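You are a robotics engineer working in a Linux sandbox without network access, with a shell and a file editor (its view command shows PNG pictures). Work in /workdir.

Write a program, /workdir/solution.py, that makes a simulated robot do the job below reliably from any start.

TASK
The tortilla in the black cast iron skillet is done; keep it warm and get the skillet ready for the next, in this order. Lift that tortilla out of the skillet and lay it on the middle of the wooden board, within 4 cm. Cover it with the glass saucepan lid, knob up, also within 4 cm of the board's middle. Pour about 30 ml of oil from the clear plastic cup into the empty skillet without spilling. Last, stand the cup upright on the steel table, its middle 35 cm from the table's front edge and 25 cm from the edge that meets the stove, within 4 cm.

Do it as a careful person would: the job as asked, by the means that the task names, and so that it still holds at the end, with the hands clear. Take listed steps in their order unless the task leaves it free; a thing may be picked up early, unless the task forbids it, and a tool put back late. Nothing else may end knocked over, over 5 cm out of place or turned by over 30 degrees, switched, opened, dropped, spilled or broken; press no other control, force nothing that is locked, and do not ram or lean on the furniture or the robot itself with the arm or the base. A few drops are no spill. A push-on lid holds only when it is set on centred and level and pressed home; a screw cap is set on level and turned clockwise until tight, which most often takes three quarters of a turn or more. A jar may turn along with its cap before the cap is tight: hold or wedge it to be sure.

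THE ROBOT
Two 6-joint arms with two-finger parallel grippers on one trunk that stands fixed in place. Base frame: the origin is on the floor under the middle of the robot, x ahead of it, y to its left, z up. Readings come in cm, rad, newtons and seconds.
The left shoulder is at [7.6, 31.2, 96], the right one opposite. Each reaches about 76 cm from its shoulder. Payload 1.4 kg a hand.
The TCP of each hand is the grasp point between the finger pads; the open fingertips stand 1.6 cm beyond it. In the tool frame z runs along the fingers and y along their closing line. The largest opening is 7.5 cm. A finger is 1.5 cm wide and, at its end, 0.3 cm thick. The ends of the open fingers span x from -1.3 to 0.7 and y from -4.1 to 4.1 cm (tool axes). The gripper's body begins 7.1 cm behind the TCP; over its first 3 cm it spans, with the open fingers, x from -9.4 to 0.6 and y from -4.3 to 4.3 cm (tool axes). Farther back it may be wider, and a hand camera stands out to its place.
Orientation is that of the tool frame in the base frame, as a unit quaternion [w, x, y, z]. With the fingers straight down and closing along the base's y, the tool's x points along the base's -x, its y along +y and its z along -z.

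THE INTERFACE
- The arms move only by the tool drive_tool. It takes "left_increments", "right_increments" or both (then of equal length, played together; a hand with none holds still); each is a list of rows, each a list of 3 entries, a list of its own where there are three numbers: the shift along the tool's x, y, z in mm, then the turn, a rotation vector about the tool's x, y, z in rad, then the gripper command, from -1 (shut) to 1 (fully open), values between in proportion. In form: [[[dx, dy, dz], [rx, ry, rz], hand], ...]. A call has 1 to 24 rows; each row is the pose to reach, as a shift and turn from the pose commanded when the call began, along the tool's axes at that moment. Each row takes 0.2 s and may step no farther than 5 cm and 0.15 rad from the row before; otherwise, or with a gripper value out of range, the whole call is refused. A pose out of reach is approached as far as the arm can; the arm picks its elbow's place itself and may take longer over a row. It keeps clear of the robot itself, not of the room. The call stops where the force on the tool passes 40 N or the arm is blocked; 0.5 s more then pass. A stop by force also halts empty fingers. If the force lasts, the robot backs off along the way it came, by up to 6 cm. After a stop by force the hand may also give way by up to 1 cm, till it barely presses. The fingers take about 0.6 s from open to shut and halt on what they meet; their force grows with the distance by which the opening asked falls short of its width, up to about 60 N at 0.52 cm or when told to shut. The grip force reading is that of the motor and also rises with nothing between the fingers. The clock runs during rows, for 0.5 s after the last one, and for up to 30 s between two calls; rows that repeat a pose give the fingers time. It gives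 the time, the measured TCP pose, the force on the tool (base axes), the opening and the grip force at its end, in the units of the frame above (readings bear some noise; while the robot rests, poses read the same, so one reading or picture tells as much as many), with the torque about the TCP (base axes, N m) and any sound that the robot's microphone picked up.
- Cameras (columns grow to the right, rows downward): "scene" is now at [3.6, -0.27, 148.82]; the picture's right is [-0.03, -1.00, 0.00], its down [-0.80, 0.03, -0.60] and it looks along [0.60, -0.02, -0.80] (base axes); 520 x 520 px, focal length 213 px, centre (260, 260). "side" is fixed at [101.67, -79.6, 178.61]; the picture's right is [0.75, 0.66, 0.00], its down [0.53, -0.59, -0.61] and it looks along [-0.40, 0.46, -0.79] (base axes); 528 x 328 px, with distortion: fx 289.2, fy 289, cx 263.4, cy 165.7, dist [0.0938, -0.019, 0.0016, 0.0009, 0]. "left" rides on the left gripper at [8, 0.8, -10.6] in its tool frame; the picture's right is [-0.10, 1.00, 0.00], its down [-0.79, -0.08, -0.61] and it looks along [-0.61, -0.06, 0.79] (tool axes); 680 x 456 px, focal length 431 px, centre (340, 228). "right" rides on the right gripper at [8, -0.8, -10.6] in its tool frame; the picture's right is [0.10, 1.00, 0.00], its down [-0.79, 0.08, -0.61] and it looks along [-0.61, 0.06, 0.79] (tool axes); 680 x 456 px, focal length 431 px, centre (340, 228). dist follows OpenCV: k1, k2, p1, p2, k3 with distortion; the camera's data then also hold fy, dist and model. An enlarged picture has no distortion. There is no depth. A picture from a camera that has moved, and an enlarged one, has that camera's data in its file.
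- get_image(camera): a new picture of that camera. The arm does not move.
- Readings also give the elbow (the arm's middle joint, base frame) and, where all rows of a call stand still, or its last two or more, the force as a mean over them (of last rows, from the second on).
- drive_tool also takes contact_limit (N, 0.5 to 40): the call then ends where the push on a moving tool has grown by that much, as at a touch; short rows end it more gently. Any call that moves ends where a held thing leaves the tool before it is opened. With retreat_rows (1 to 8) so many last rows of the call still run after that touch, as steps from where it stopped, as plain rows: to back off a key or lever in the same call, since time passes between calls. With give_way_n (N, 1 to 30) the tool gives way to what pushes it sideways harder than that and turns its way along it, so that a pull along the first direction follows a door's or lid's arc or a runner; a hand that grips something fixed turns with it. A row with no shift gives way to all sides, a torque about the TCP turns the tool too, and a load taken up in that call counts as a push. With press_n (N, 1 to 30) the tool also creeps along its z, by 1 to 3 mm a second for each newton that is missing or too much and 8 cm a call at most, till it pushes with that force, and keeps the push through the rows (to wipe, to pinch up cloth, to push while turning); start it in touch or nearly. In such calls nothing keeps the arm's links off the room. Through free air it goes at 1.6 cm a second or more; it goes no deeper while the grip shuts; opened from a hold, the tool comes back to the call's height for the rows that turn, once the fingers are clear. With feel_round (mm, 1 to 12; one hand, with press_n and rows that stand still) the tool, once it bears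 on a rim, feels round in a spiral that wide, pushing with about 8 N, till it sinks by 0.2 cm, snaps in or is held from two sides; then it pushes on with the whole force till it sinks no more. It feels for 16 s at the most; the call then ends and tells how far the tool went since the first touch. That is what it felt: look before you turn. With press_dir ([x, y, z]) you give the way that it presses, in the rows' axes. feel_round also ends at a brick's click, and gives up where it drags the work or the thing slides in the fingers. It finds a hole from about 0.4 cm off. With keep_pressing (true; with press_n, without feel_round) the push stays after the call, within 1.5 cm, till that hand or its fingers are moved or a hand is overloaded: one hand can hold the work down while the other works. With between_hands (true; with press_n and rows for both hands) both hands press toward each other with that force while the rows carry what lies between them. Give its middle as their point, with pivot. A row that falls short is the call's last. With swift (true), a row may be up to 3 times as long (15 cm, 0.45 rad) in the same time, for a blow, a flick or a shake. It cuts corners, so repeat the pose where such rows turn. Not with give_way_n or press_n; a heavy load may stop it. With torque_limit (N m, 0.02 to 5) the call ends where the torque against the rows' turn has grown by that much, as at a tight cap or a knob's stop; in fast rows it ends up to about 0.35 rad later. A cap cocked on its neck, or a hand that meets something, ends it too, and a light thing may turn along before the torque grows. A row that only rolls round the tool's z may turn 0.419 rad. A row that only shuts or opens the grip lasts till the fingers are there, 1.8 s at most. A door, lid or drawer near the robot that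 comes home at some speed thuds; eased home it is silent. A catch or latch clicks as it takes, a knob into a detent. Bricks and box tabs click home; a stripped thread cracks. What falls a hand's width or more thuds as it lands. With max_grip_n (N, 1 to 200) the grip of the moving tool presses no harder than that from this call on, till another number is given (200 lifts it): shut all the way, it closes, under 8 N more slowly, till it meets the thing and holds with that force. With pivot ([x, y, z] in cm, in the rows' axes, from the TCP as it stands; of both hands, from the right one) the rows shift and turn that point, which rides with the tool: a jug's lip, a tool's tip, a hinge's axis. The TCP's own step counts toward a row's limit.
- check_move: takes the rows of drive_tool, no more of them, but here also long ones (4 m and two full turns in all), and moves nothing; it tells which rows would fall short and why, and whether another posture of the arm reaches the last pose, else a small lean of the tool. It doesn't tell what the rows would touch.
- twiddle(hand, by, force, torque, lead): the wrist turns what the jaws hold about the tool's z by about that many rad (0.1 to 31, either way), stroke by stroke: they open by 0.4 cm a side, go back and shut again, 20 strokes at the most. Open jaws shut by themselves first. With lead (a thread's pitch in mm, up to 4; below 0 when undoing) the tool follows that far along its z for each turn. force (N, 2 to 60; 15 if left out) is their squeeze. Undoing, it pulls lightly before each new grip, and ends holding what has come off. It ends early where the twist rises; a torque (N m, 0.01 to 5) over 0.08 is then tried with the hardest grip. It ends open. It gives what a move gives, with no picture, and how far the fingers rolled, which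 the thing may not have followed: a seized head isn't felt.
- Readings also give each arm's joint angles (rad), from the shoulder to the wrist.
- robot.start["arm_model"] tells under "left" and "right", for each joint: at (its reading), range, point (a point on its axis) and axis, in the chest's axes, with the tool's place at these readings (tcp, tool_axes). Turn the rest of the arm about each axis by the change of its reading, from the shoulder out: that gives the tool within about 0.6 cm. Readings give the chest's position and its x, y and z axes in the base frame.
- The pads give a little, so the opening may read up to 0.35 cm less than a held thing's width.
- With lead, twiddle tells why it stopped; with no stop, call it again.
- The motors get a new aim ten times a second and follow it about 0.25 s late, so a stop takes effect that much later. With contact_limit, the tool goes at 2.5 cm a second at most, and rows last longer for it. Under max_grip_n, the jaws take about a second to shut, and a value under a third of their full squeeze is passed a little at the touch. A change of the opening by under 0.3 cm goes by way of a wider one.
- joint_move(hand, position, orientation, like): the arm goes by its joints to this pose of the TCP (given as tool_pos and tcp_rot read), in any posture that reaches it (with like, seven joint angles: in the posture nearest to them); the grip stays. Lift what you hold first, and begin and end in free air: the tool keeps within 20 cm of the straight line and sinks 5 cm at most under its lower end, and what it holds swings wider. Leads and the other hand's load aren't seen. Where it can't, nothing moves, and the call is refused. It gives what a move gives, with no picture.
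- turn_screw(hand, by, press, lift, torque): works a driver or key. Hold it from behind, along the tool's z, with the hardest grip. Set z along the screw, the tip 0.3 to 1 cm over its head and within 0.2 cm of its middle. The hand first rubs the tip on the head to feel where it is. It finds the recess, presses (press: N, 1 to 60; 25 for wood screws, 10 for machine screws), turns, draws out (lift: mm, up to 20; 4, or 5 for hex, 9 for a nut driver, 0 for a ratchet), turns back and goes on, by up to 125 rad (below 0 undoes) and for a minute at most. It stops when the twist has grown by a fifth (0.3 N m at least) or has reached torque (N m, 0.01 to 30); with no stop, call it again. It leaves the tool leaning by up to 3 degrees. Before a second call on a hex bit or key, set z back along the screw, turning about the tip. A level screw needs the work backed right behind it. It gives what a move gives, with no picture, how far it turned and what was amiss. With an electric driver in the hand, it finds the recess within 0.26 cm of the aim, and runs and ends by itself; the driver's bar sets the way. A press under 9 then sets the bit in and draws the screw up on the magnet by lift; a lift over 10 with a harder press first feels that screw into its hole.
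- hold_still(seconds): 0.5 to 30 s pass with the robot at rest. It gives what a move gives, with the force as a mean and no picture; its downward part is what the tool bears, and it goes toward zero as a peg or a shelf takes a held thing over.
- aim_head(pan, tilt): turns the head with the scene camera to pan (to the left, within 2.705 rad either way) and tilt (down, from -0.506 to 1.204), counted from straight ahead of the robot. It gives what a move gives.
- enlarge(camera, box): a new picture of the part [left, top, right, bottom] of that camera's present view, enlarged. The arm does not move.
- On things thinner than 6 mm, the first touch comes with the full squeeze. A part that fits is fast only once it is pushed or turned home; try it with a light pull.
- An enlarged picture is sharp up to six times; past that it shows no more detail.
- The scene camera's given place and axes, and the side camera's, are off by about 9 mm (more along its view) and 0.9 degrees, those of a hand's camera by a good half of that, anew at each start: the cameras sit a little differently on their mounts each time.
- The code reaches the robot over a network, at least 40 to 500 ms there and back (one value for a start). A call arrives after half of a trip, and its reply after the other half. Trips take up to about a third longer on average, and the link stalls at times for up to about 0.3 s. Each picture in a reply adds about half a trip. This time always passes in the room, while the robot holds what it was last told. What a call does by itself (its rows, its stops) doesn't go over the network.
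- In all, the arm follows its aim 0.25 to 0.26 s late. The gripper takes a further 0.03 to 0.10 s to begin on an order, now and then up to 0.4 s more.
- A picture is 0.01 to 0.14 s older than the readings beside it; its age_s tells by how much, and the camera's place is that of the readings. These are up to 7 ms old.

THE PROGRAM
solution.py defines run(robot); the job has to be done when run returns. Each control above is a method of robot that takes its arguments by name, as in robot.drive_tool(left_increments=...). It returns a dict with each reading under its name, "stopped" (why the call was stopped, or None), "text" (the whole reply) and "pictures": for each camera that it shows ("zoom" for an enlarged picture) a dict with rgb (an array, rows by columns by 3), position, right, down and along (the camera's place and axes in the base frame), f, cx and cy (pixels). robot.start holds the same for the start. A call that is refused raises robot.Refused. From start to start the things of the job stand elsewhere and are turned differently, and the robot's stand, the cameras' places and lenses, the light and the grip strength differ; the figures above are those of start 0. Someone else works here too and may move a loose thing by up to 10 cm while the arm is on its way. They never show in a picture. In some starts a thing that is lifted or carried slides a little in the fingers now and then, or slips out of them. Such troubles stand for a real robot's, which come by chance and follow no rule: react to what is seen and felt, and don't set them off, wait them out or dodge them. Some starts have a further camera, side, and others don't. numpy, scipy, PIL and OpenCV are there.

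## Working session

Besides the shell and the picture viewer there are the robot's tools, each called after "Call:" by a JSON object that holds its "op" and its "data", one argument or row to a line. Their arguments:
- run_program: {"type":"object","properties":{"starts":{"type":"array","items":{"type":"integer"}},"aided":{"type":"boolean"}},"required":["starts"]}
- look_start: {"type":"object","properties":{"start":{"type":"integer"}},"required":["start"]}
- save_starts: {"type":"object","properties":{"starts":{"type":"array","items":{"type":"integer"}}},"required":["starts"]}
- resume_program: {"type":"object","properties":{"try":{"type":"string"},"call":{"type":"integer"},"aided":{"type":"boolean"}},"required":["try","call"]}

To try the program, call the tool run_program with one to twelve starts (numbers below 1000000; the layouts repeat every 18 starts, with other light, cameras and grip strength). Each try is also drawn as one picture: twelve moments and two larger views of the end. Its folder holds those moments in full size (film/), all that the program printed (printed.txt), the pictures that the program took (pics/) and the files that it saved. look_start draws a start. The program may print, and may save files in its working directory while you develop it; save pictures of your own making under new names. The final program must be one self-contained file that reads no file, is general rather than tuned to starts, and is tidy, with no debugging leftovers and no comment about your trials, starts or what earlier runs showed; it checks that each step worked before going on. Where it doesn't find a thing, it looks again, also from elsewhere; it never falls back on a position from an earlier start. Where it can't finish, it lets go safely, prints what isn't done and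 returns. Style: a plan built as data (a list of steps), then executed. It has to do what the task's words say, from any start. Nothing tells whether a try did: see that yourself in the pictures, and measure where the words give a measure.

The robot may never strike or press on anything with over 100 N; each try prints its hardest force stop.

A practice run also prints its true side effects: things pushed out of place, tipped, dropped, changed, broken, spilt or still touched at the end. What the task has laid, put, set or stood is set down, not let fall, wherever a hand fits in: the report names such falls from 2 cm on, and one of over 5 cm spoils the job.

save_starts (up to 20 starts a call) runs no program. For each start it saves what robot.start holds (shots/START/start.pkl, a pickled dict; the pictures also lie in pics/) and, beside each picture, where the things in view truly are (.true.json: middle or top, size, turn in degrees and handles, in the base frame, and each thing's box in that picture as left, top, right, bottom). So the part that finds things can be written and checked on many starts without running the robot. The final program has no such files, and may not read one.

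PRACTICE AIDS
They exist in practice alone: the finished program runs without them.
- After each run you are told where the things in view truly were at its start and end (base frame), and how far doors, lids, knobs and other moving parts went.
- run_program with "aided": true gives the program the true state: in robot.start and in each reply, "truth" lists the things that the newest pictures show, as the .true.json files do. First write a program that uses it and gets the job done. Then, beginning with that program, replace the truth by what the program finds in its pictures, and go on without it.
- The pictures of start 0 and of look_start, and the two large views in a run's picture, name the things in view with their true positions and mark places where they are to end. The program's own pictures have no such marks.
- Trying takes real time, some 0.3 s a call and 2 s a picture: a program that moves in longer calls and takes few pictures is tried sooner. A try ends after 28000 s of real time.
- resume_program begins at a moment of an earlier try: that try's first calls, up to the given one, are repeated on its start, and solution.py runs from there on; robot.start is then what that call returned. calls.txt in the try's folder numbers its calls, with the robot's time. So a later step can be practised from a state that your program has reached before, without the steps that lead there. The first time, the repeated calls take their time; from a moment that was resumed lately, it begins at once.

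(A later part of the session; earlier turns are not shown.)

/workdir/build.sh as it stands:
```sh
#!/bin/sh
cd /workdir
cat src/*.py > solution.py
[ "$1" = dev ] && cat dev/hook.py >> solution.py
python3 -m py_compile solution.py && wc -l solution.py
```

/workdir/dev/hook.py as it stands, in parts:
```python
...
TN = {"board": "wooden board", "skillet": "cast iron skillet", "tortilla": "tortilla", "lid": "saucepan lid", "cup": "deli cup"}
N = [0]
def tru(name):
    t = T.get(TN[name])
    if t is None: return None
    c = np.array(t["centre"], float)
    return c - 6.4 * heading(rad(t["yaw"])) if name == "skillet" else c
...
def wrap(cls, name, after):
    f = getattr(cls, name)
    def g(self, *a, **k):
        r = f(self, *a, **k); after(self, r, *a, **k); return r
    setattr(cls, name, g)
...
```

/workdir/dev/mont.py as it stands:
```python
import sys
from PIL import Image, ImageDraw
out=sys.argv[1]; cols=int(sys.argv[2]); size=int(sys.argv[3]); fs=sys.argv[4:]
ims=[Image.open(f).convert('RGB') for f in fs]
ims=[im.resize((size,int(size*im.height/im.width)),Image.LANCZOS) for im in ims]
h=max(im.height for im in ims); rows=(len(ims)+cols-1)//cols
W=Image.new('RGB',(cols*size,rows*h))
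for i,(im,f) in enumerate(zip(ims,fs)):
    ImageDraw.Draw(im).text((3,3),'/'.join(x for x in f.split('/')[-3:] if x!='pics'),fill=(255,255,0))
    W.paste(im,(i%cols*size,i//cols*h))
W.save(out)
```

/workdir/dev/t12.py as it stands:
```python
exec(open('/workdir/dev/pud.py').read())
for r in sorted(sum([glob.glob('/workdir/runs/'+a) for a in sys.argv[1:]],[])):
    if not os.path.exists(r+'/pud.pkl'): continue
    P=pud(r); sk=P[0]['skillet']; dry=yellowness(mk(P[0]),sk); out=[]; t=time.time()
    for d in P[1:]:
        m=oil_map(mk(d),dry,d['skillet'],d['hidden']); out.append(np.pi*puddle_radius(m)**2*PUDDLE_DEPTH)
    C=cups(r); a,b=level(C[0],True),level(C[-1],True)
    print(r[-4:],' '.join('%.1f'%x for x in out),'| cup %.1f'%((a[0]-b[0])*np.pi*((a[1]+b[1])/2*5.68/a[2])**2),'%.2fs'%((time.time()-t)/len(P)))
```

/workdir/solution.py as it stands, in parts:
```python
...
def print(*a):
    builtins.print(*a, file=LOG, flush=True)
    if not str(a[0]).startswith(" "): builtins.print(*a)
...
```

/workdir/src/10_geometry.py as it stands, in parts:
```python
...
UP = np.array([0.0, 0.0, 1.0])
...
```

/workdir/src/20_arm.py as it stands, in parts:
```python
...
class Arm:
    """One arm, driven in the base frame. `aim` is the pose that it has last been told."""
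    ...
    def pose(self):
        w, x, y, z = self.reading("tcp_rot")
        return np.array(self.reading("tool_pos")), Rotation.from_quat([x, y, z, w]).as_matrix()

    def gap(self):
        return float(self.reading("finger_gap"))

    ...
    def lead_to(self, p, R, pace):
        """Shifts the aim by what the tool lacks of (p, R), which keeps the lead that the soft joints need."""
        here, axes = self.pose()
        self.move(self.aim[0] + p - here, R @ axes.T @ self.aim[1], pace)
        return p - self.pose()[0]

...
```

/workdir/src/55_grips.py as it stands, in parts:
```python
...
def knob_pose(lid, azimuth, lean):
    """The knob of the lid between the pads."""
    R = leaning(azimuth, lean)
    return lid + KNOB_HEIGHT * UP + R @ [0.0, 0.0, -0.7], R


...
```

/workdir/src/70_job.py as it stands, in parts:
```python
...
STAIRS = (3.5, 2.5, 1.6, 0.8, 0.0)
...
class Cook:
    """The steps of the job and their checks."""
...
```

```bash
cd /workdir && grep -n "left\|lid" runs/018_start202/log.txt | cut -c1-230 | head -40; echo; grep -n "left\|lid" runs/018_start111/log.txt | cut -c1-230 | head -50; python3 dev/t12.py '018_*'
```

```text
10:   see 27 lid True 0.87 [42.76 22.37 90.  ] [ 0.06 -0.23]
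46:   see 71 lid True 0.87 [42.76 22.37 90.  ] [ 0.06 -0.23]
48:   still 74 lid True 0.74 lid [42.7, 22.6, 92.9] tilt 0 z [90.0, 95.8] open 
49:     lead 75 left miss [ 0.11 -0.03 -0.02] [0.13 0.05 0.16] at [42.13 22.5  99.18] lead [ 0.09 -0.04 -0.32] dR [ 0.23 -0.16  0.33] F [1.1, 0.3, 1.7] gap 7.5
50:     lead 76 left miss [-0.13  0.   -0.08] [ 0.05  0.42 -0.14] at [42.37 22.47 98.24] lead [-0.04 -0.04 -0.4 ] dR [0.28 0.26 0.19] F [1.0, 0.4, 1.4] gap 7.5
51:     lead 77 left miss [ 0.1  -0.04 -0.04] [ 0.01  0.06 -0.14] at [42.14 22.51 97.3 ] lead [ 0.06 -0.07 -0.44] dR [0.29 0.31 0.05] F [1.6, -0.1, 2.7] gap 7.5
52:     lead 78 left miss [0.01 0.02 0.1 ] [-0.   -0.09 -0.14] at [42.23 22.45 96.36] lead [ 0.07 -0.05 -0.34] dR [ 0.29  0.22 -0.1 ] F [0.1, 0.2, 2.3] gap 7.5
53:     lead 79 left miss [-0.08  0.08 -0.06] [-0.03  0.06 -0.03] at [42.32 22.39 95.72] lead [-0.01  0.03 -0.4 ] dR [ 0.26  0.28 -0.13] F [-0.2, 0.9, 1.5] gap 7.5
54:   still 80 lid True 0.45 lid [42.7, 22.6, 92.9] tilt 0 z [90.0, 95.8] open 
55:   fingers 81 left 0 at [42.66 22.36 95.95] lead [-0.35  0.06 -0.63] dR [ 0.45  1.14 -0.08] F [-0.5, -0.2, 0.5] gap 0.0
56:       lid [42.8, 22.1, 92.9] tilt 0 z [90.0, 95.8] open 
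57:   hold 81 at [42.66 22.36 95.95] lead [-0.35  0.06 -0.63] dR [ 0.45  1.14 -0.08] F [-0.5, -0.2, 0.5] gap 0.0 lid [42.8, 22.1, 92.9] tilt 0 z [90.0, 95.8] open 
58:Trouble: the lid is not in the fingers as it should be.
61:   see 86 lid True 0.87 [42.81 21.93 90.  ] [ 0.01 -0.17]
63:   still 89 lid True 0.75 lid [42.8, 22.1, 92.9] tilt 0 z [90.0, 95.8] open 
64:     lead 90 left miss [-0.02  0.02 -0.39] [ 0.27  0.34 -0.16] at [42.32 22.02 99.55] lead [ 0.02  0.11 -0.41] dR [0.3  0.18 0.09] F [0.1, 0.3, 3.0] gap 7.48
65:     lead 91 left miss [-0.01  0.1  -0.02] [ 0.03 -0.05 -0.01] at [42.31 21.94 98.18] lead [ 0.01  0.21 -0.43] dR [0.33 0.13 0.08] F [1.2, 0.9, 2.1] gap 7.48
66:     lead 92 left miss [-0.01 -0.05  0.06] [-0.03 -0.04 -0.16] at [42.31 22.09 97.2 ] lead [-0.    0.15 -0.37] dR [ 0.31  0.09 -0.07] F [-0.8, -1.5, 1.3] gap 7.48
67:     lead 93 left miss [-0.05 -0.   -0.08] [ 0.03 -0.05 -0.01] at [42.35 22.04 96.54] lead [-0.05  0.15 -0.45] dR [ 0.34  0.04 -0.08] F [-0.7, 0.5, 1.8] gap 7.48
68:     lead 94 left miss [ 0.02 -0.   -0.  ] [ 0.03 -0.05 -0.01] at [42.28 22.04 95.66] lead [-0.04  0.15 -0.45] dR [ 0.37 -0.01 -0.09] F [0.0, 0.6, 3.0] gap 7.48
69:   still 95 lid True 0.41 lid [42.8, 22.1, 92.9] tilt 0 z [90.0, 95.8] open 
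70:   fingers 96 left 0 at [42.65 22.01 95.96] lead [-0.41  0.18 -0.75] dR [ 0.52  1.37 -0.09] F [-0.3, 0.7, 1.9] gap 0.0
71:       lid [42.9, 21.6, 92.9] tilt 0 z [90.0, 95.8] open 
72:   hold 96 at [42.65 22.01 95.96] lead [-0.41  0.18 -0.75] dR [ 0.52  1.37 -0.09] F [-0.3, 0.7, 1.9] gap 0.0 lid [42.9, 21.6, 92.9] tilt 0 z [90.0, 95.8] open 
73:Trouble: the lid is not in the fingers as it should be.
76:   see 101 lid True 0.88 [42.96 21.34 90.  ] [ 0.06 -0.26]
78:   still 104 lid True 0.75 lid [42.9, 21.6, 92.9] tilt 0 z [90.0, 95.8] open 
79:     lead 105 left miss [ 0.07  0.05 -0.17] [0.21 0.39 0.01] at [42.38 21.41 99.33] lead [ 0.18  0.04 -0.29] dR [ 0.25  0.13 -0.03] F [2.5, -1.5, 2.6] gap 7.5
80:     lead 106 left miss [-0.11 -0.04 -0.15] [ 0.11 -0.01 -0.15] at [42.56 21.5  98.31] lead [ 0.07 -0.   -0.44] dR [ 0.36  0.12 -0.18] F [0.4, 0.1, 1.8] gap 7.5
81:     lead 107 left miss [-0.08  0.03  0.12] [-0.14  0.02  0.12] at [42.53 21.43 97.14] lead [-0.02  0.03 -0.32] dR [ 0.22  0.14 -0.07] F [0.6, -0.4, 2.5] gap 7.5
82:     lead 108 left miss [-0.03  0.   -0.04] [-0.12  0.17  0.12] at [42.48 21.46 96.5 ] lead [-0.05  0.04 -0.36] dR [0.1  0.31 0.06] F [-0.7, 0.4, 3.2] gap 7.5
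83:     lead 109 left miss [-0.01 -0.08 -0.2 ] [-0.09  0.01  0.01] at [42.46 21.54 95.86] lead [-0.07 -0.04 -0.56] dR [0.02 0.32 0.07] F [-2.0, -0.9, 2.9] gap 7.5
84:   still 110 lid True 0.42 lid [42.9, 21.6, 92.9] tilt 0 z [90.0, 95.8] open 
85:   fingers 111 left 0 at [42.62 21.47 95.99] lead [-0.23  0.03 -0.69] dR [-0.03  0.84  0.02] F [-0.6, 1.0, 1.3] gap 0.0
86:       lid [42.8, 21.1, 92.9] tilt 0 z [90.0, 95.8] open 
87:   hold 111 at [42.62 21.47 95.99] lead [-0.23  0.03 -0.69] dR [-0.03  0.84  0.02] F [-0.6, 1.0, 1.3] gap 0.0 lid [42.8, 21.1, 92.9] tilt 0 z [90.0, 95.8] open 
88:Trouble: the lid is not in the fingers as it should be.
91:   see 116 lid True 0.87 [42.88 20.91 90.  ] [ 0.08 -0.19]
93:   still 119 lid True 0.76 lid [42.8, 21.1, 92.9] tilt 0 z [90.0, 95.8] open 
94:     lead 120 left miss [ 0.13 -0.01 -0.12] [ 0.17 -0.12 -0.14] at [42.24 21.05 99.28] lead [ 0.12  0.08 -0.25] dR [ 0.25 -0.24 -0.08] F [2.1, -1.3, 3.8] gap 7.46

10:   see 27 lid True 0.74 [50.88 17.12 90.  ] [-0.12  0.12]
46:   see 71 lid True 0.71 [50.92 17.11 90.  ] [-0.08  0.11]
48:   still 75 lid True 0.64 lid [51.0, 17.0, 92.9] tilt 0 z [90.0, 95.8] open 
49:     lead 76 left miss [-0.17  0.08 -0.37] [0.19 0.52 0.  ] at [50.55 17.19 99.49] lead [-0.02 -0.14 -0.6 ] dR [ 0.45  0.35 -0.31] F [0.2, 0.2, 2.4] gap 7.5
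50:     lead 77 left miss [0.02 0.1  0.02] [-0.18  0.05  0.36] at [50.36 17.17 98.1 ] lead [ 0.   -0.04 -0.58] dR [0.27 0.4  0.05] F [0.0, 0.9, 3.8] gap 7.5
51:     lead 78 left miss [0.05 0.06 0.06] [-0.32 -0.19  0.31] at [50.33 17.21 97.16] lead [ 0.05  0.01 -0.51] dR [-0.05  0.22  0.35] F [-0.3, -0.3, 2.0] gap 7.5
52:     lead 79 left miss [-0.06  0.04 -0.03] [-0.17  0.15 -0.16] at [50.44 17.23 96.45] lead [-0.01  0.05 -0.54] dR [-0.22  0.37  0.2 ] F [-1.0, 0.1, 1.5] gap 7.5
53:     lead 80 left miss [-0.04 -0.04  0.06] [-0.07  0.14 -0.11] at [50.42 17.31 95.56] lead [-0.04  0.   -0.48] dR [-0.29  0.51  0.09] F [0.6, -1.1, 1.9] gap 7.5
54:   still 81 lid True 0.36 lid [51.0, 17.0, 92.9] tilt 0 z [90.0, 95.8] open 
55:   fingers 82 left 0 at [50.74 17.22 95.86] lead [-0.36  0.09 -0.78] dR [0.38 1.61 0.09] F [0.7, -0.6, 2.0] gap 4.0
56:       lid [51.3, 17.3, 92.9] tilt 0 z [90.0, 95.8] open 
57:   hold 82 at [50.74 17.22 95.86] lead [-0.36  0.09 -0.78] dR [0.38 1.61 0.09] F [0.7, -0.6, 2.0] gap 4.0 lid [51.3, 17.3, 92.9] tilt 0 z [90.0, 95.8] open 
58:!! 83 drive_tool stopped in row 9 (left hand): the held thing left the tool; the commanded pose is now the measured one []
59:Trouble: the left arm was stopped: stopped in row 9 (left hand): the held thing left the tool; the commanded pose is now the measured one.
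62:   see 87 lid True 0.72 [50.31 17.71 90.  ] [-0.09  0.11]
64:   still 91 lid True 0.66 lid [50.4, 17.6, 92.9] tilt 0 z [90.0, 95.8] open 
65:     lead 92 left miss [-0.07 -0.02 -0.29] [ 0.1   0.22 -0.17] at [49.85 17.88 99.41] lead [-0.04 -0.15 -0.66] dR [ 0.47  0.51 -0.59] F [0.6, -0.2, 1.9] gap 7.5
66:     lead 93 left miss [-0.04  0.03  0.09] [ 0.08  0.07 -0.17] at [49.82 17.83 98.03] lead [-0.08 -0.12 -0.57] dR [ 0.54  0.58 -0.77] F [0.5, -0.8, 1.6] gap 7.5
67:     lead 94 left miss [-0.02  0.09 -0.04] [-0.11 -0.22  0.41] at [49.8  17.77 97.26] lead [-0.11 -0.04 -0.6 ] dR [ 0.43  0.36 -0.36] F [-1.0, 0.0, 2.1] gap 7.5
68:     lead 95 left miss [ 0.01  0.06 -0.01] [-0.28  0.07  0.31] at [49.77 17.8  96.43] lead [-0.1   0.02 -0.61] dR [ 0.15  0.42 -0.05] F [0.0, 0.2, 3.1] gap 7.5
69:     lead 96 left miss [ 0.02 -0.08  0.05] [-0.19  0.    0.09] at [49.76 17.94 95.57] lead [-0.09 -0.07 -0.56] dR [-0.04  0.43  0.03] F [-0.1, 0.3, 2.4] gap 7.5
70:   still 97 lid True 0.34 lid [50.4, 17.6, 92.9] tilt 0 z [90.0, 95.8] open 
71:   fingers 98 left 0 at [49.95 17.75 95.82] lead [-0.28  0.12 -0.81] dR [0.42 1.19 0.1 ] F [-0.6, 0.3, 2.1] gap 4.0
72:       lid [50.6, 17.8, 92.9] tilt 0 z [90.0, 95.8] open 
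73:   hold 98 at [49.95 17.75 95.82] lead [-0.28  0.12 -0.81] dR [0.42 1.19 0.1 ] F [-0.6, 0.3, 2.1] gap 4.0 lid [50.6, 17.8, 92.9] tilt 0 z [90.0, 95.8] open 
74:     lead 99 left miss [ 1.35 -0.36  3.55] [-1.66 -6.08  0.11] at [48.6  18.11 98.05] lead [ 1.07 -0.24  2.74] dR [-1.24 -4.9   0.2 ] F [-0.2, -0.5, -4.9] gap 4.0
75:     lead 100 left miss [ 0.07 -0.08  0.39] [-0.28 -0.94 -0.22] at [ 49.88  17.83 101.21] lead [ 1.14 -0.32  3.13] dR [-1.52 -5.84 -0.01] F [0.1, 0.4, -5.1] gap 4.0
77:   hold 100 at [ 49.88  17.83 101.21] lead [ 1.14 -0.32  3.13] dR [-1.52 -5.84 -0.01] F [0.1, 0.4, -5.1] gap 4.0 lid [50.5, 17.9, 98.1] tilt 0 z [95.2, 101.1] open 
78:     lead 102 left miss [-0.69 -0.5  -0.77] [ 1.24  1.02 -0.24] at [ 44.23 -16.79 102.37] lead [ 0.45 -0.82  2.36] dR [-3.43 -2.8  -0.25] F [-4.0, 6.0, -5.3] gap 4.0
79:   hold 102 at [ 44.23 -16.79 102.37] lead [ 0.45 -0.82  2.36] dR [-3.43 -2.8  -0.25] F [-4.0, 6.0, -5.3] gap 4.0 lid [45.3, -16.8, 98.7] tilt 2 z [95.3, 102.0] open 
81:     lead 105 left miss [-0.02 -0.06 -0.29] [0.31 0.28 0.06] at [ 43.56 -17.23 101.81] lead [ 0.44 -0.86  2.06] dR [-3.13 -2.5  -0.2 ] F [0.0, 0.1, -2.1] gap 4.0
82:     lead 106 left miss [ 0.05  0.04 -0.18] [-0.14 -0.18  0.22] at [ 43.49 -17.33 100.8 ] lead [ 0.5  -0.83  1.88] dR [-3.27 -2.68  0.02] F [1.7, -0.2, -1.1] gap 4.0
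83:     lead 107 left miss [0.06 0.09 0.16] [-0.23 -0.14  0.17] at [ 43.48 -17.38  99.66] lead [ 0.56 -0.74  2.04] dR [-3.5  -2.83  0.19] F [0.3, 0.7, -1.2] gap 4.0
84:     lead 108 left miss [-0.21  0.33 -0.02] [ 0.68  0.33 -0.08] at [ 43.75 -17.62  99.24] lead [ 0.35 -0.42  2.02] dR [-2.81 -2.51  0.12] F [4.9, -5.3, -0.1] gap 4.0
85:     lead 109 left miss [-0.14  0.22  0.  ] [ 0.65  0.51 -0.11] at [ 43.68 -17.51  99.22] lead [ 0.21 -0.2   2.02] dR [-2.16 -1.99  0.  ] F [-2.9, 3.5, -5.6] gap 4.0
86:     lead 110 left miss [-0.14  0.23 -0.49] [ 0.84  0.54 -0.17] at [ 43.68 -17.52  99.21] lead [0.07 0.03 1.53] dR [-1.32 -1.46 -0.17] F [5.9, -7.2, 1.2] gap 4.0
87:     lead 111 left miss [ 0.02 -0.   -0.37] [ 0.36  0.26 -0.04] at [ 43.52 -17.29  99.08] lead [0.09 0.02 1.16] dR [-0.97 -1.19 -0.22] F [-1.0, 0.8, -2.1] gap 4.0
88:     lead 112 left miss [ 0.01  0.1  -0.49] [0.7  0.49 0.03] at [ 43.53 -17.39  99.07] lead [0.1  0.12 0.67] dR [-0.27 -0.7  -0.18] F [2.2, -2.6, -0.2] gap 4.0
89:   fingers 113 left 7.5 at [ 43.56 -17.36  99.1 ] lead [0.07 0.09 0.64] dR [-0.36 -0.77 -0.3 ] F [2.3, -2.5, 0.8] gap 7.5
90:       lid [44.6, -17.4, 95.3] tilt 0 z [92.4, 98.3] open 
93:   see 120 lid True 0.77 [ 44.62 -17.44  92.2 ] [ 0.02 -0.04]
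180:   see 219 lid True 0.77 [ 44.62 -17.43  92.2 ] [ 0.02 -0.03]
183:   see 223 lid True 0.77 [ 44.61 -17.42  92.2 ] [ 0.01 -0.02]
t111 0.0 0.0 0.0 0.0 0.0 0.0 0.0 0.0 2.2 4.6 10.1 13.2 16.0 17.3 18.4 20.0 22.1 23.2 23.5 23.7 24.0 26.6 29.9 32.0 33.0 32.3 | cup 31.0 0.27s
t113 0.0 0.0 0.0 0.0 0.0 0.0 0.0 0.0 0.0 0.0 0.0 0.0 4.2 8.4 12.3 14.9 16.3 17.0 18.0 18.5 21.1 25.5 28.3 31.8 31.8 31.8 | cup 29.8 0.47s
t200 0.0 0.0 0.0 0.0 0.0 0.0 0.0 0.0 0.0 2.6 7.4 11.3 14.9 17.0 18.5 19.7 20.2 21.8 23.9 27.4 35.3 34.2 34.9 | cup 28.1 0.35s
t201 0.0 0.0 0.0 0.0 0.0 0.0 0.0 2.1 3.1 6.9 11.0 14.5 16.9 18.0 20.0 20.0 22.0 23.7 24.3 24.5 25.8 26.8 28.4 27.7 30.0 30.8 30.8 30.6 | cup 27.7 0.38s
t203 0.0 0.0 0.0 0.0 0.0 0.0 0.0 0.0 0.0 0.0 0.0 0.0 6.3 12.1 15.9 17.4 18.2 18.9 20.8 25.5 29.4 34.0 33.8 34.0 | cup 32.4 0.24s
```

```bash
cd /workdir && ls runs/018_start202/pics | tr '\n' ' ' | cut -c1-1500; echo; sed -n 75,86p runs/018_start202/calls.txt | cut -c1-200; grep -h "fingers.*left 0" runs/01[5-8]*/log.txt | cut -c1-200
```

```text
000_left.json 000_left.png 000_right.json 000_right.png 000_scene.json 000_scene.png 000_side.json 000_side.png 005_zoom.json 005_zoom.png 007_zoom.json 007_zoom.png 014_zoom.json 014_zoom.png 019_zoom.json 019_zoom.png 021_zoom.json 021_zoom.png 024_zoom.json 024_zoom.png 026_zoom.json 026_zoom.png 028_zoom.json 028_zoom.png 031_zoom.json 031_zoom.png 033_zoom.json 033_zoom.png 036_zoom.json 036_zoom.png 038_zoom.json 038_zoom.png 040_zoom.json 040_zoom.png 043_zoom.json 043_zoom.png 047_zoom.json 047_zoom.png 053_zoom.json 053_zoom.png 071_zoom.json 071_zoom.png 084_zoom.json 084_zoom.png 086_zoom.json 086_zoom.png 088_zoom.json 088_zoom.png 092_zoom.json 092_zoom.png 099_zoom.json 099_zoom.png 106_zoom.json 106_zoom.png 110_zoom.json 110_zoom.png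 117_zoom.json 117_zoom.png 124_zoom.json 124_zoom.png 127_zoom.json 127_zoom.png 134_zoom.json 134_zoom.png 141_zoom.json 141_zoom.png 145_zoom.json 145_zoom.png 151_zoom.json 151_zoom.png 

75 134.6 s drive_tool
76 135.9 s drive_tool
77 137.2 s drive_tool
78 138.4 s drive_tool
79 139.7 s drive_tool
80 140.0 s enlarge
81 142.5 s drive_tool
82 144.2 s drive_tool
83 145.4 s drive_tool
84 146.7 s drive_tool
85 152.2 s drive_tool
86 152.5 s enlarge
   fingers 84 left 0 at [37.7  25.09 95.22] lead [ 0.06 -0.01 -0.31] dR [ 0.14  0.39 -0.01] F [1.9, -0.6, 3.3] gap 4.0
   fingers 85 left 0 at [51.31 16.84 95.71] lead [-1.16  0.54 -2.  ] dR [1.75 4.32 0.49] F [-1.9, 1.3, 0.7] gap 3.92
   fingers 86 left 0 at [47.88 28.25 95.89] lead [-1.52  0.03 -2.17] dR [ 0.48  5.04 -0.14] F [-0.7, -0.3, 3.6] gap 3.92
   fingers 89 left 0 at [53.97 21.66 95.32] lead [-0.17  0.25 -0.76] dR [0.6  1.14 0.32] F [-0.8, 0.8, 1.4] gap 4.0
   fingers 83 left 0 at [38.95 26.35 95.41] lead [-0.31  0.22 -0.45] dR [ 1.    0.88 -0.19] F [-1.0, -0.3, 1.8] gap 4.0
   fingers 81 left 0 at [43.83 16.95 95.26] lead [-0.34  0.23 -0.67] dR [ 0.99  1.13 -0.45] F [0.1, -0.9, 1.9] gap 4.0
   fingers 82 left 0 at [50.74 17.22 95.86] lead [-0.36  0.09 -0.78] dR [0.38 1.61 0.09] F [0.7, -0.6, 2.0] gap 4.0
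   fingers 98 left 0 at [49.95 17.75 95.82] lead [-0.28  0.12 -0.81] dR [0.42 1.19 0.1 ] F [-0.6, 0.3, 2.1] gap 4.0
   fingers 84 left 0 at [47.21 28.18 96.04] lead [-0.5   0.09 -0.93] dR [0.05 1.86 0.27] F [0.3, -0.7, 1.3] gap 4.0
   fingers 84 left 0 at [46.43 26.43 95.49] lead [ 0.05 -0.03 -0.23] dR [ 0.15  0.36 -0.07] F [1.2, 0.5, 2.0] gap 3.99
   fingers 82 left 0 at [50.92 17.15 95.85] lead [-0.32  0.15 -0.82] dR [0.73 1.14 0.08] F [0.2, -0.1, 2.2] gap 4.0
   fingers 81 left 0 at [42.66 22.36 95.95] lead [-0.35  0.06 -0.63] dR [ 0.45  1.14 -0.08] F [-0.5, -0.2, 0.5] gap 0.0
   fingers 96 left 0 at [42.65 22.01 95.96] lead [-0.41  0.18 -0.75] dR [ 0.52  1.37 -0.09] F [-0.3, 0.7, 1.9] gap 0.0
   fingers 111 left 0 at [42.62 21.47 95.99] lead [-0.23  0.03 -0.69] dR [-0.03  0.84  0.02] F [-0.6, 1.0, 1.3] gap 0.0
   fingers 126 left 0 at [42.67 21.13 95.97] lead [-0.36  0.01 -0.61] dR [ 0.21  1.21 -0.18] F [-0.5, -0.3, 1.4] gap 0.0
   fingers 87 left 0 at [47.23 28.22 96.02] lead [-0.38  0.08 -0.85] dR [0.25 1.49 0.11] F [0.8, 0.5, 2.8] gap 3.99
```

```bash
cd /workdir && python3 dev/mont.py pics/a.png 2 700 runs/018_start202/pics/088_zoom.png runs/018_start202/pics/092_zoom.png runs/018_start202/pics/099_zoom.png runs/018_start202/pics/106_zoom.png
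```

```text
(no output)
```

View /workdir/pics/a.png

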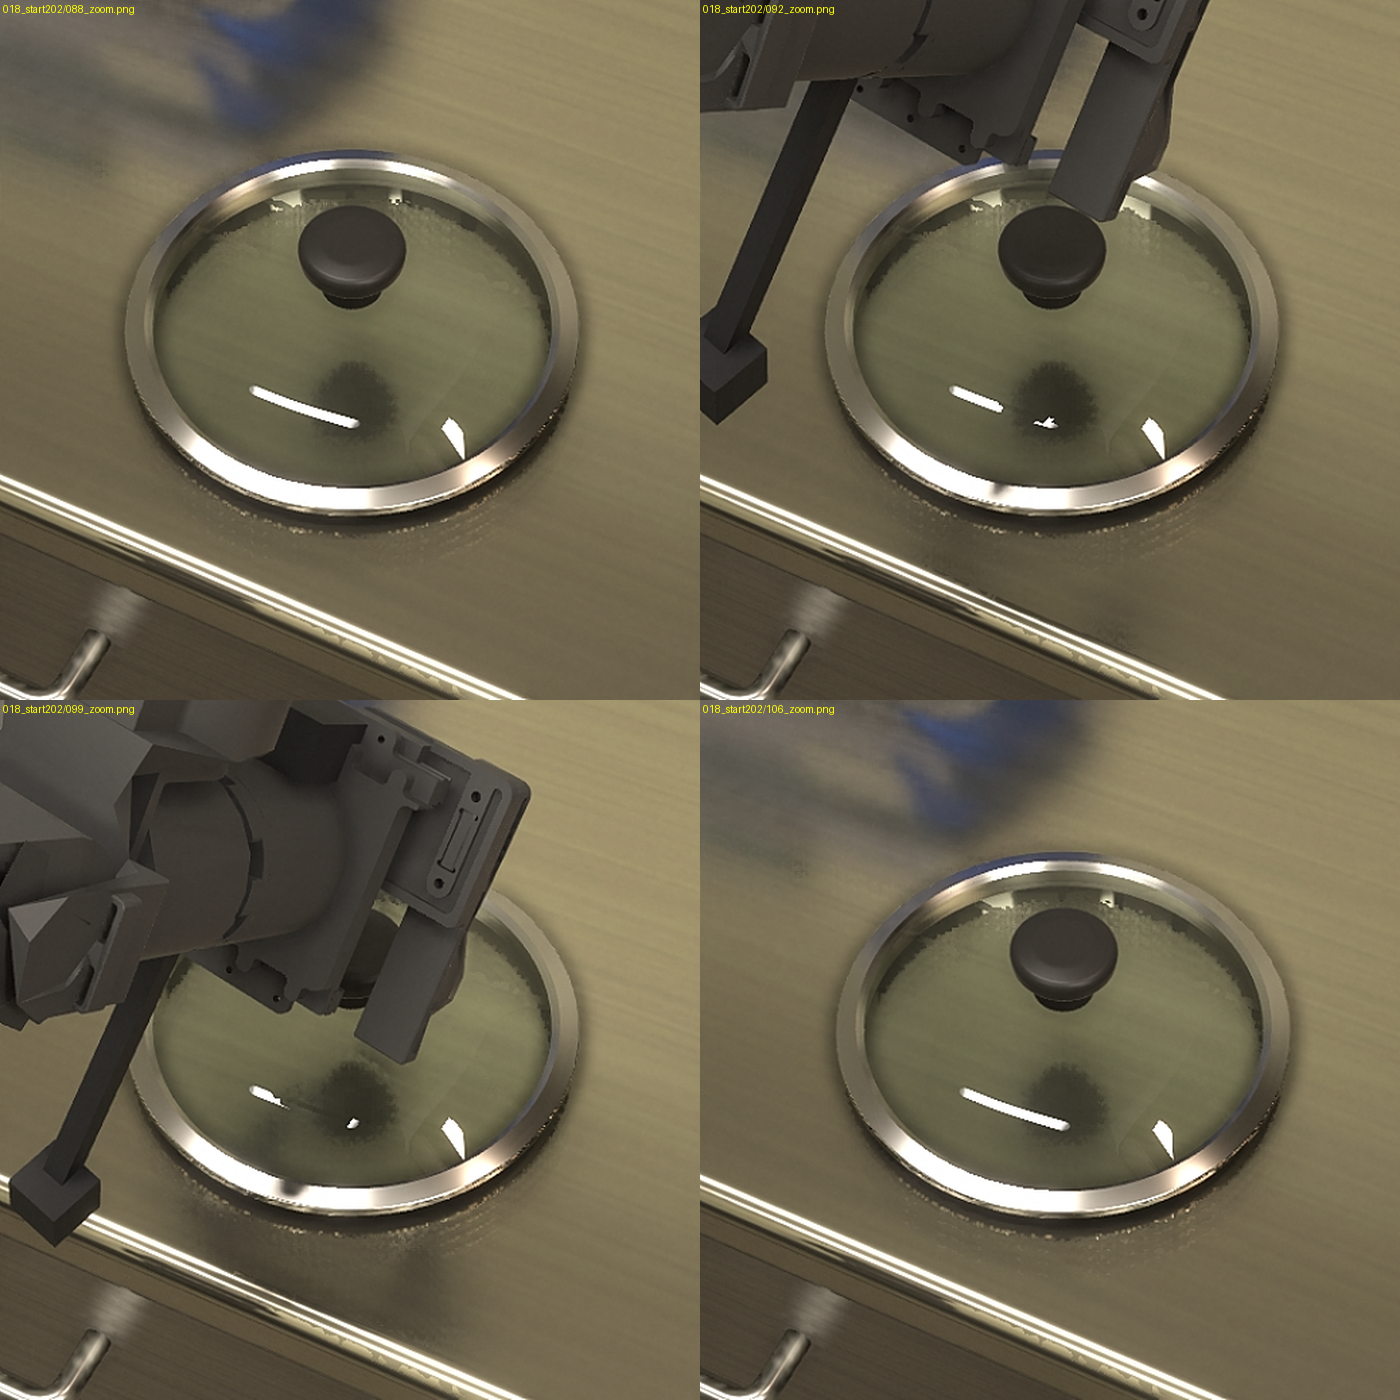

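```bash
cd /workdir && cat src/*.py > solution.py && cat >> solution.py <<'EOF'

def run(robot):
    robot.get_image(camera="left")
    try:
        robot.enlarge(camera="side", box=[200,60,330,160])
    except Exception as e: print(e)
    robot.drive_tool(left_increments=[[[0,0,0],[0,0,0],0.3]]*4)
    robot.get_image(camera="left")
    r=robot.drive_tool(left_increments=[[[0,0,0],[0,0,0],0.05]]*4)
    print(r["left_tool_pos"], r["left_finger_gap"])
    robot.get_image(camera="left")
    r=robot.drive_tool(left_increments=[[[0,0,0],[0,0,0],-1]]*4)
    print(r["left_tool_pos"], r["left_finger_gap"])
    robot.get_image(camera="left")
EOF
```

```text
(no output)
```

Call:
{"op": "resume_program", "data": {
  "try": "018_start202",
  "call": 80,
  "aided": true
}}

```text
start 202: the program ran to its end; ended at 149 s after 8 calls; force stops 0; side effects: saucepan lid is still touched; picture: runs/019_start202/film.png
truly, at the start (base frame, cm): tortilla middle [57.8, -50.6, 90.6], its own corners [[61.6, -56.5, 90.6], [63.6, -46.8, 90.6], [53.9, -44.6, 90.6], [51.9, -54.4, 90.6]], 100% lying open; board top [42.3, -16.4, 92.2], turned -80.0 degrees; saucepan lid middle [42.7, 22.6, 92.9], turned -170.0 degrees; deli cup middle [73.6, -23.5, 93.8], turned 88.0 degrees; cast iron skillet middle [61.1, -56.2, 93.4], turned -56.0 degrees; middle drawer middle [46.9, 38.2, 75.4], slid to 0.0 (shut 0.0, open 38.0); hot plate knob middle [48.2, -54.0, 80.0], turned to 180.0 degrees (shut 0.0, open 180.0); cooler handle middle [60.7, 49.5, 100.0], turned to 112.0 degrees (shut 112.0, open 0.0); wooden board middle [42.3, -16.4, 91.1], turned -80.0 degrees; offset spatula middle [42.0, 64.9, 91.4], turned -90.0 degrees; cooler lid middle [70.3, 49.5, 107.8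], turned to -0.0 degrees (shut 0.0, open 108.0)
truly, at the end (base frame, cm): tortilla middle [41.6, -16.0, 92.4], its own corners [[48.4, -17.8, 92.3], [43.3, -9.4, 92.3], [34.8, -14.5, 92.3], [39.8, -22.7, 92.4]], 100% lying open; board top [42.3, -16.4, 92.2], turned -80.0 degrees; saucepan lid middle [42.7, 22.2, 92.9], turned -170.0 degrees; deli cup middle [73.6, -23.5, 93.8], turned 88.0 degrees; cast iron skillet middle [61.1, -56.2, 93.4], turned -56.0 degrees; middle drawer middle [46.9, 38.2, 75.4], slid to 0.0 (shut 0.0, open 38.0); cooler handle middle [60.7, 49.5, 100.0], turned to 112.0 degrees (shut 112.0, open 0.0); press lever middle [75.9, 24.1, 93.9], turned to 183.0 degrees (shut 0.0, open 183.0); hot plate knob middle [48.2, -54.0, 80.0], turned to 180.0 degrees (shut 0.0, open 180.0); right drawer middle [46.9, -9.1, 75.4], slid to 0.0 (shut 0.0, open 38.0); wooden board middle [42.3, -16.4, 91.1], turned -80.0 degrees; beach cooler middle [70.5, 49.5, 98.2], turned -90.0 degrees; cooler lid middle [70.3, 49.5, 107.8], turned to -0.0 degrees (shut 0.0, open 108.0)
truly, parts that move: middle drawer slides from 0 (shut) to 380 (open) mm: 0 at the start, 0 to 0 on the way, 0 at the end; hot plate knob turns from 0 (shut) to 180 (open) degrees: 180 at the start, 180 to 180 on the way, 180 at the end; cooler handle turns from 112 (shut) to 0 (open) degrees: 112 at the start, 112 to 112 on the way, 112 at the end; cooler lid turns from 0 (shut) to 108 (open) degrees: -0 at the start, -0 to -0 on the way, -0 at the end; right drawer slides from 0 (shut) to 380 (open) mm: 0 at the start, 0 to 0 on the way, 0 at the end; press lever turns from 0 (shut) to 183 (open) degrees: 183 at the start, 183 to 183 on the way, 183 at the end
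[42.4, 22.48, 95.65] 3.89
[42.7, 22.39, 95.97] 0.0
```

```bash
cd /workdir && ls runs/019_start202/pics | grep png | tail; python3 dev/mont.py pics/a.png 2 680 $(ls runs/019_start202/pics/*left.png | tail -4)
```

```text
100_zoom.png
101_left.png
102_zoom.png
104_left.png
106_left.png
109_left.png
```

View /workdir/pics/a.png

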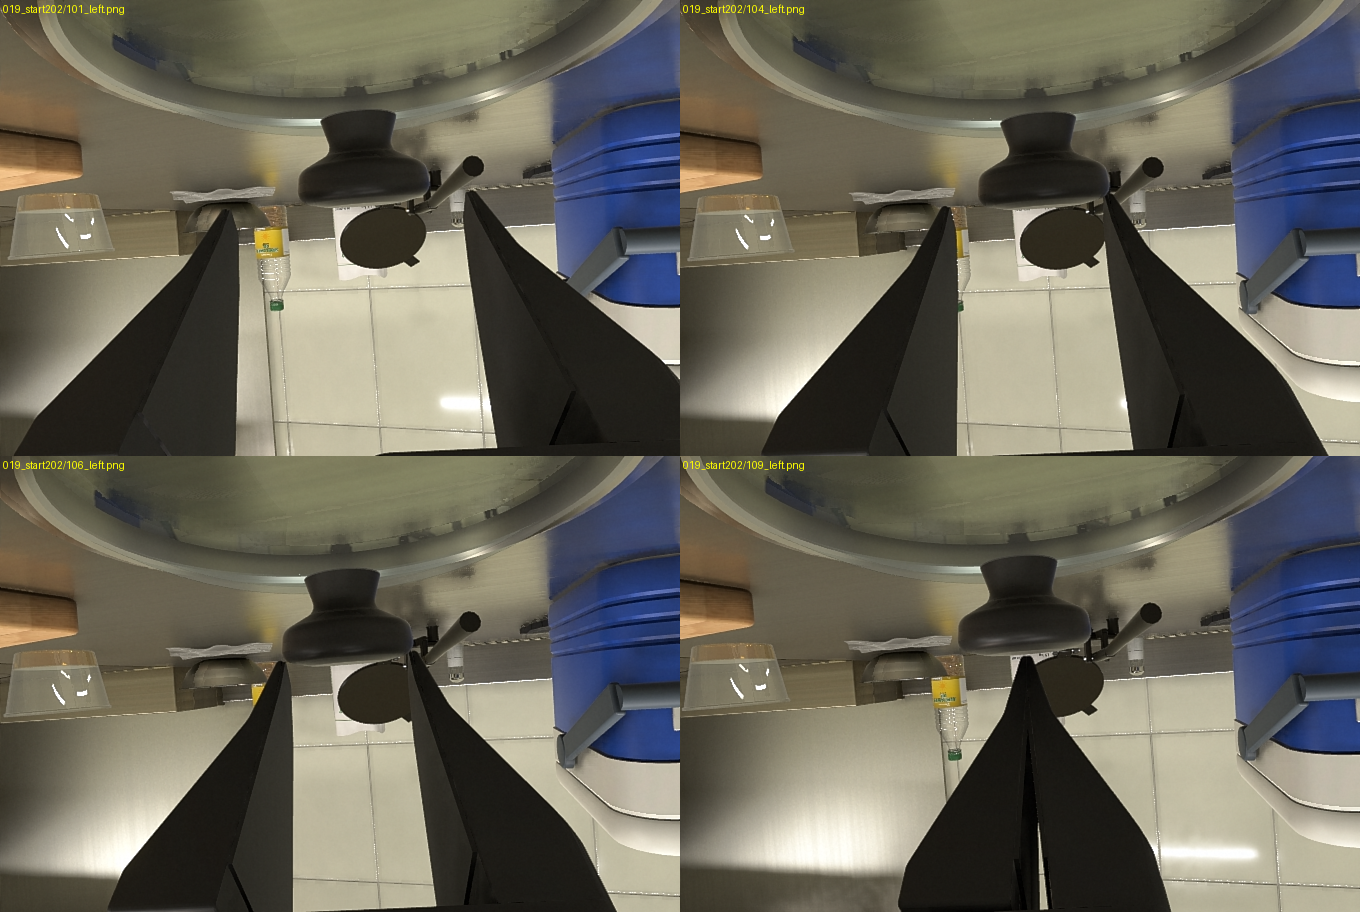

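```bash
cd /workdir && cat >> dev/hook.py <<'EOF'
HAND = []
def snap(c, arm, tag):
    pic = c.link.robot.get_image(camera=arm.hand)["pictures"][arm.hand]
    HAND.append(dict(pic=pic, tag=tag, pose=arm.pose(), gap=arm.gap(), places=dict(c.kitchen.places), truth={k: tru(k) for k in TN}, n=N[0]))
    pickle.dump(HAND, open("hand.pkl", "wb"))
_close = Cook.close_on
def close_on(c, arm, grip, **k):
    if grip.name != "tortilla": snap(c, arm, grip.name + " open")
    try: _close(c, arm, grip, **k)
    finally:
        if grip.name != "tortilla": snap(c, arm, grip.name + " shut")
Cook.close_on = close_on
_desc = Arm.descend
CK = []
wrap(Cook, "__init__", lambda c, r, *a: CK.append(c))
def descend(a, p, R, heights, *x, **k):
    if heights == STAIRS:
        a.lead_to(p + heights[0] * UP, R, 0.6); snap(CK[0], a, ("lid" if a.hand == "left" else "cup") + " over")
    return _desc(a, p, R, heights, *x, **k)
Arm.descend = descend
EOF
sed -i 's/R @ \[0.0, 0.0, -0.7\], R/R @ [0.0, 0.0, -0.1], R/' src/55_grips.py; ./build.sh dev
```

```text
1255 solution.py
```

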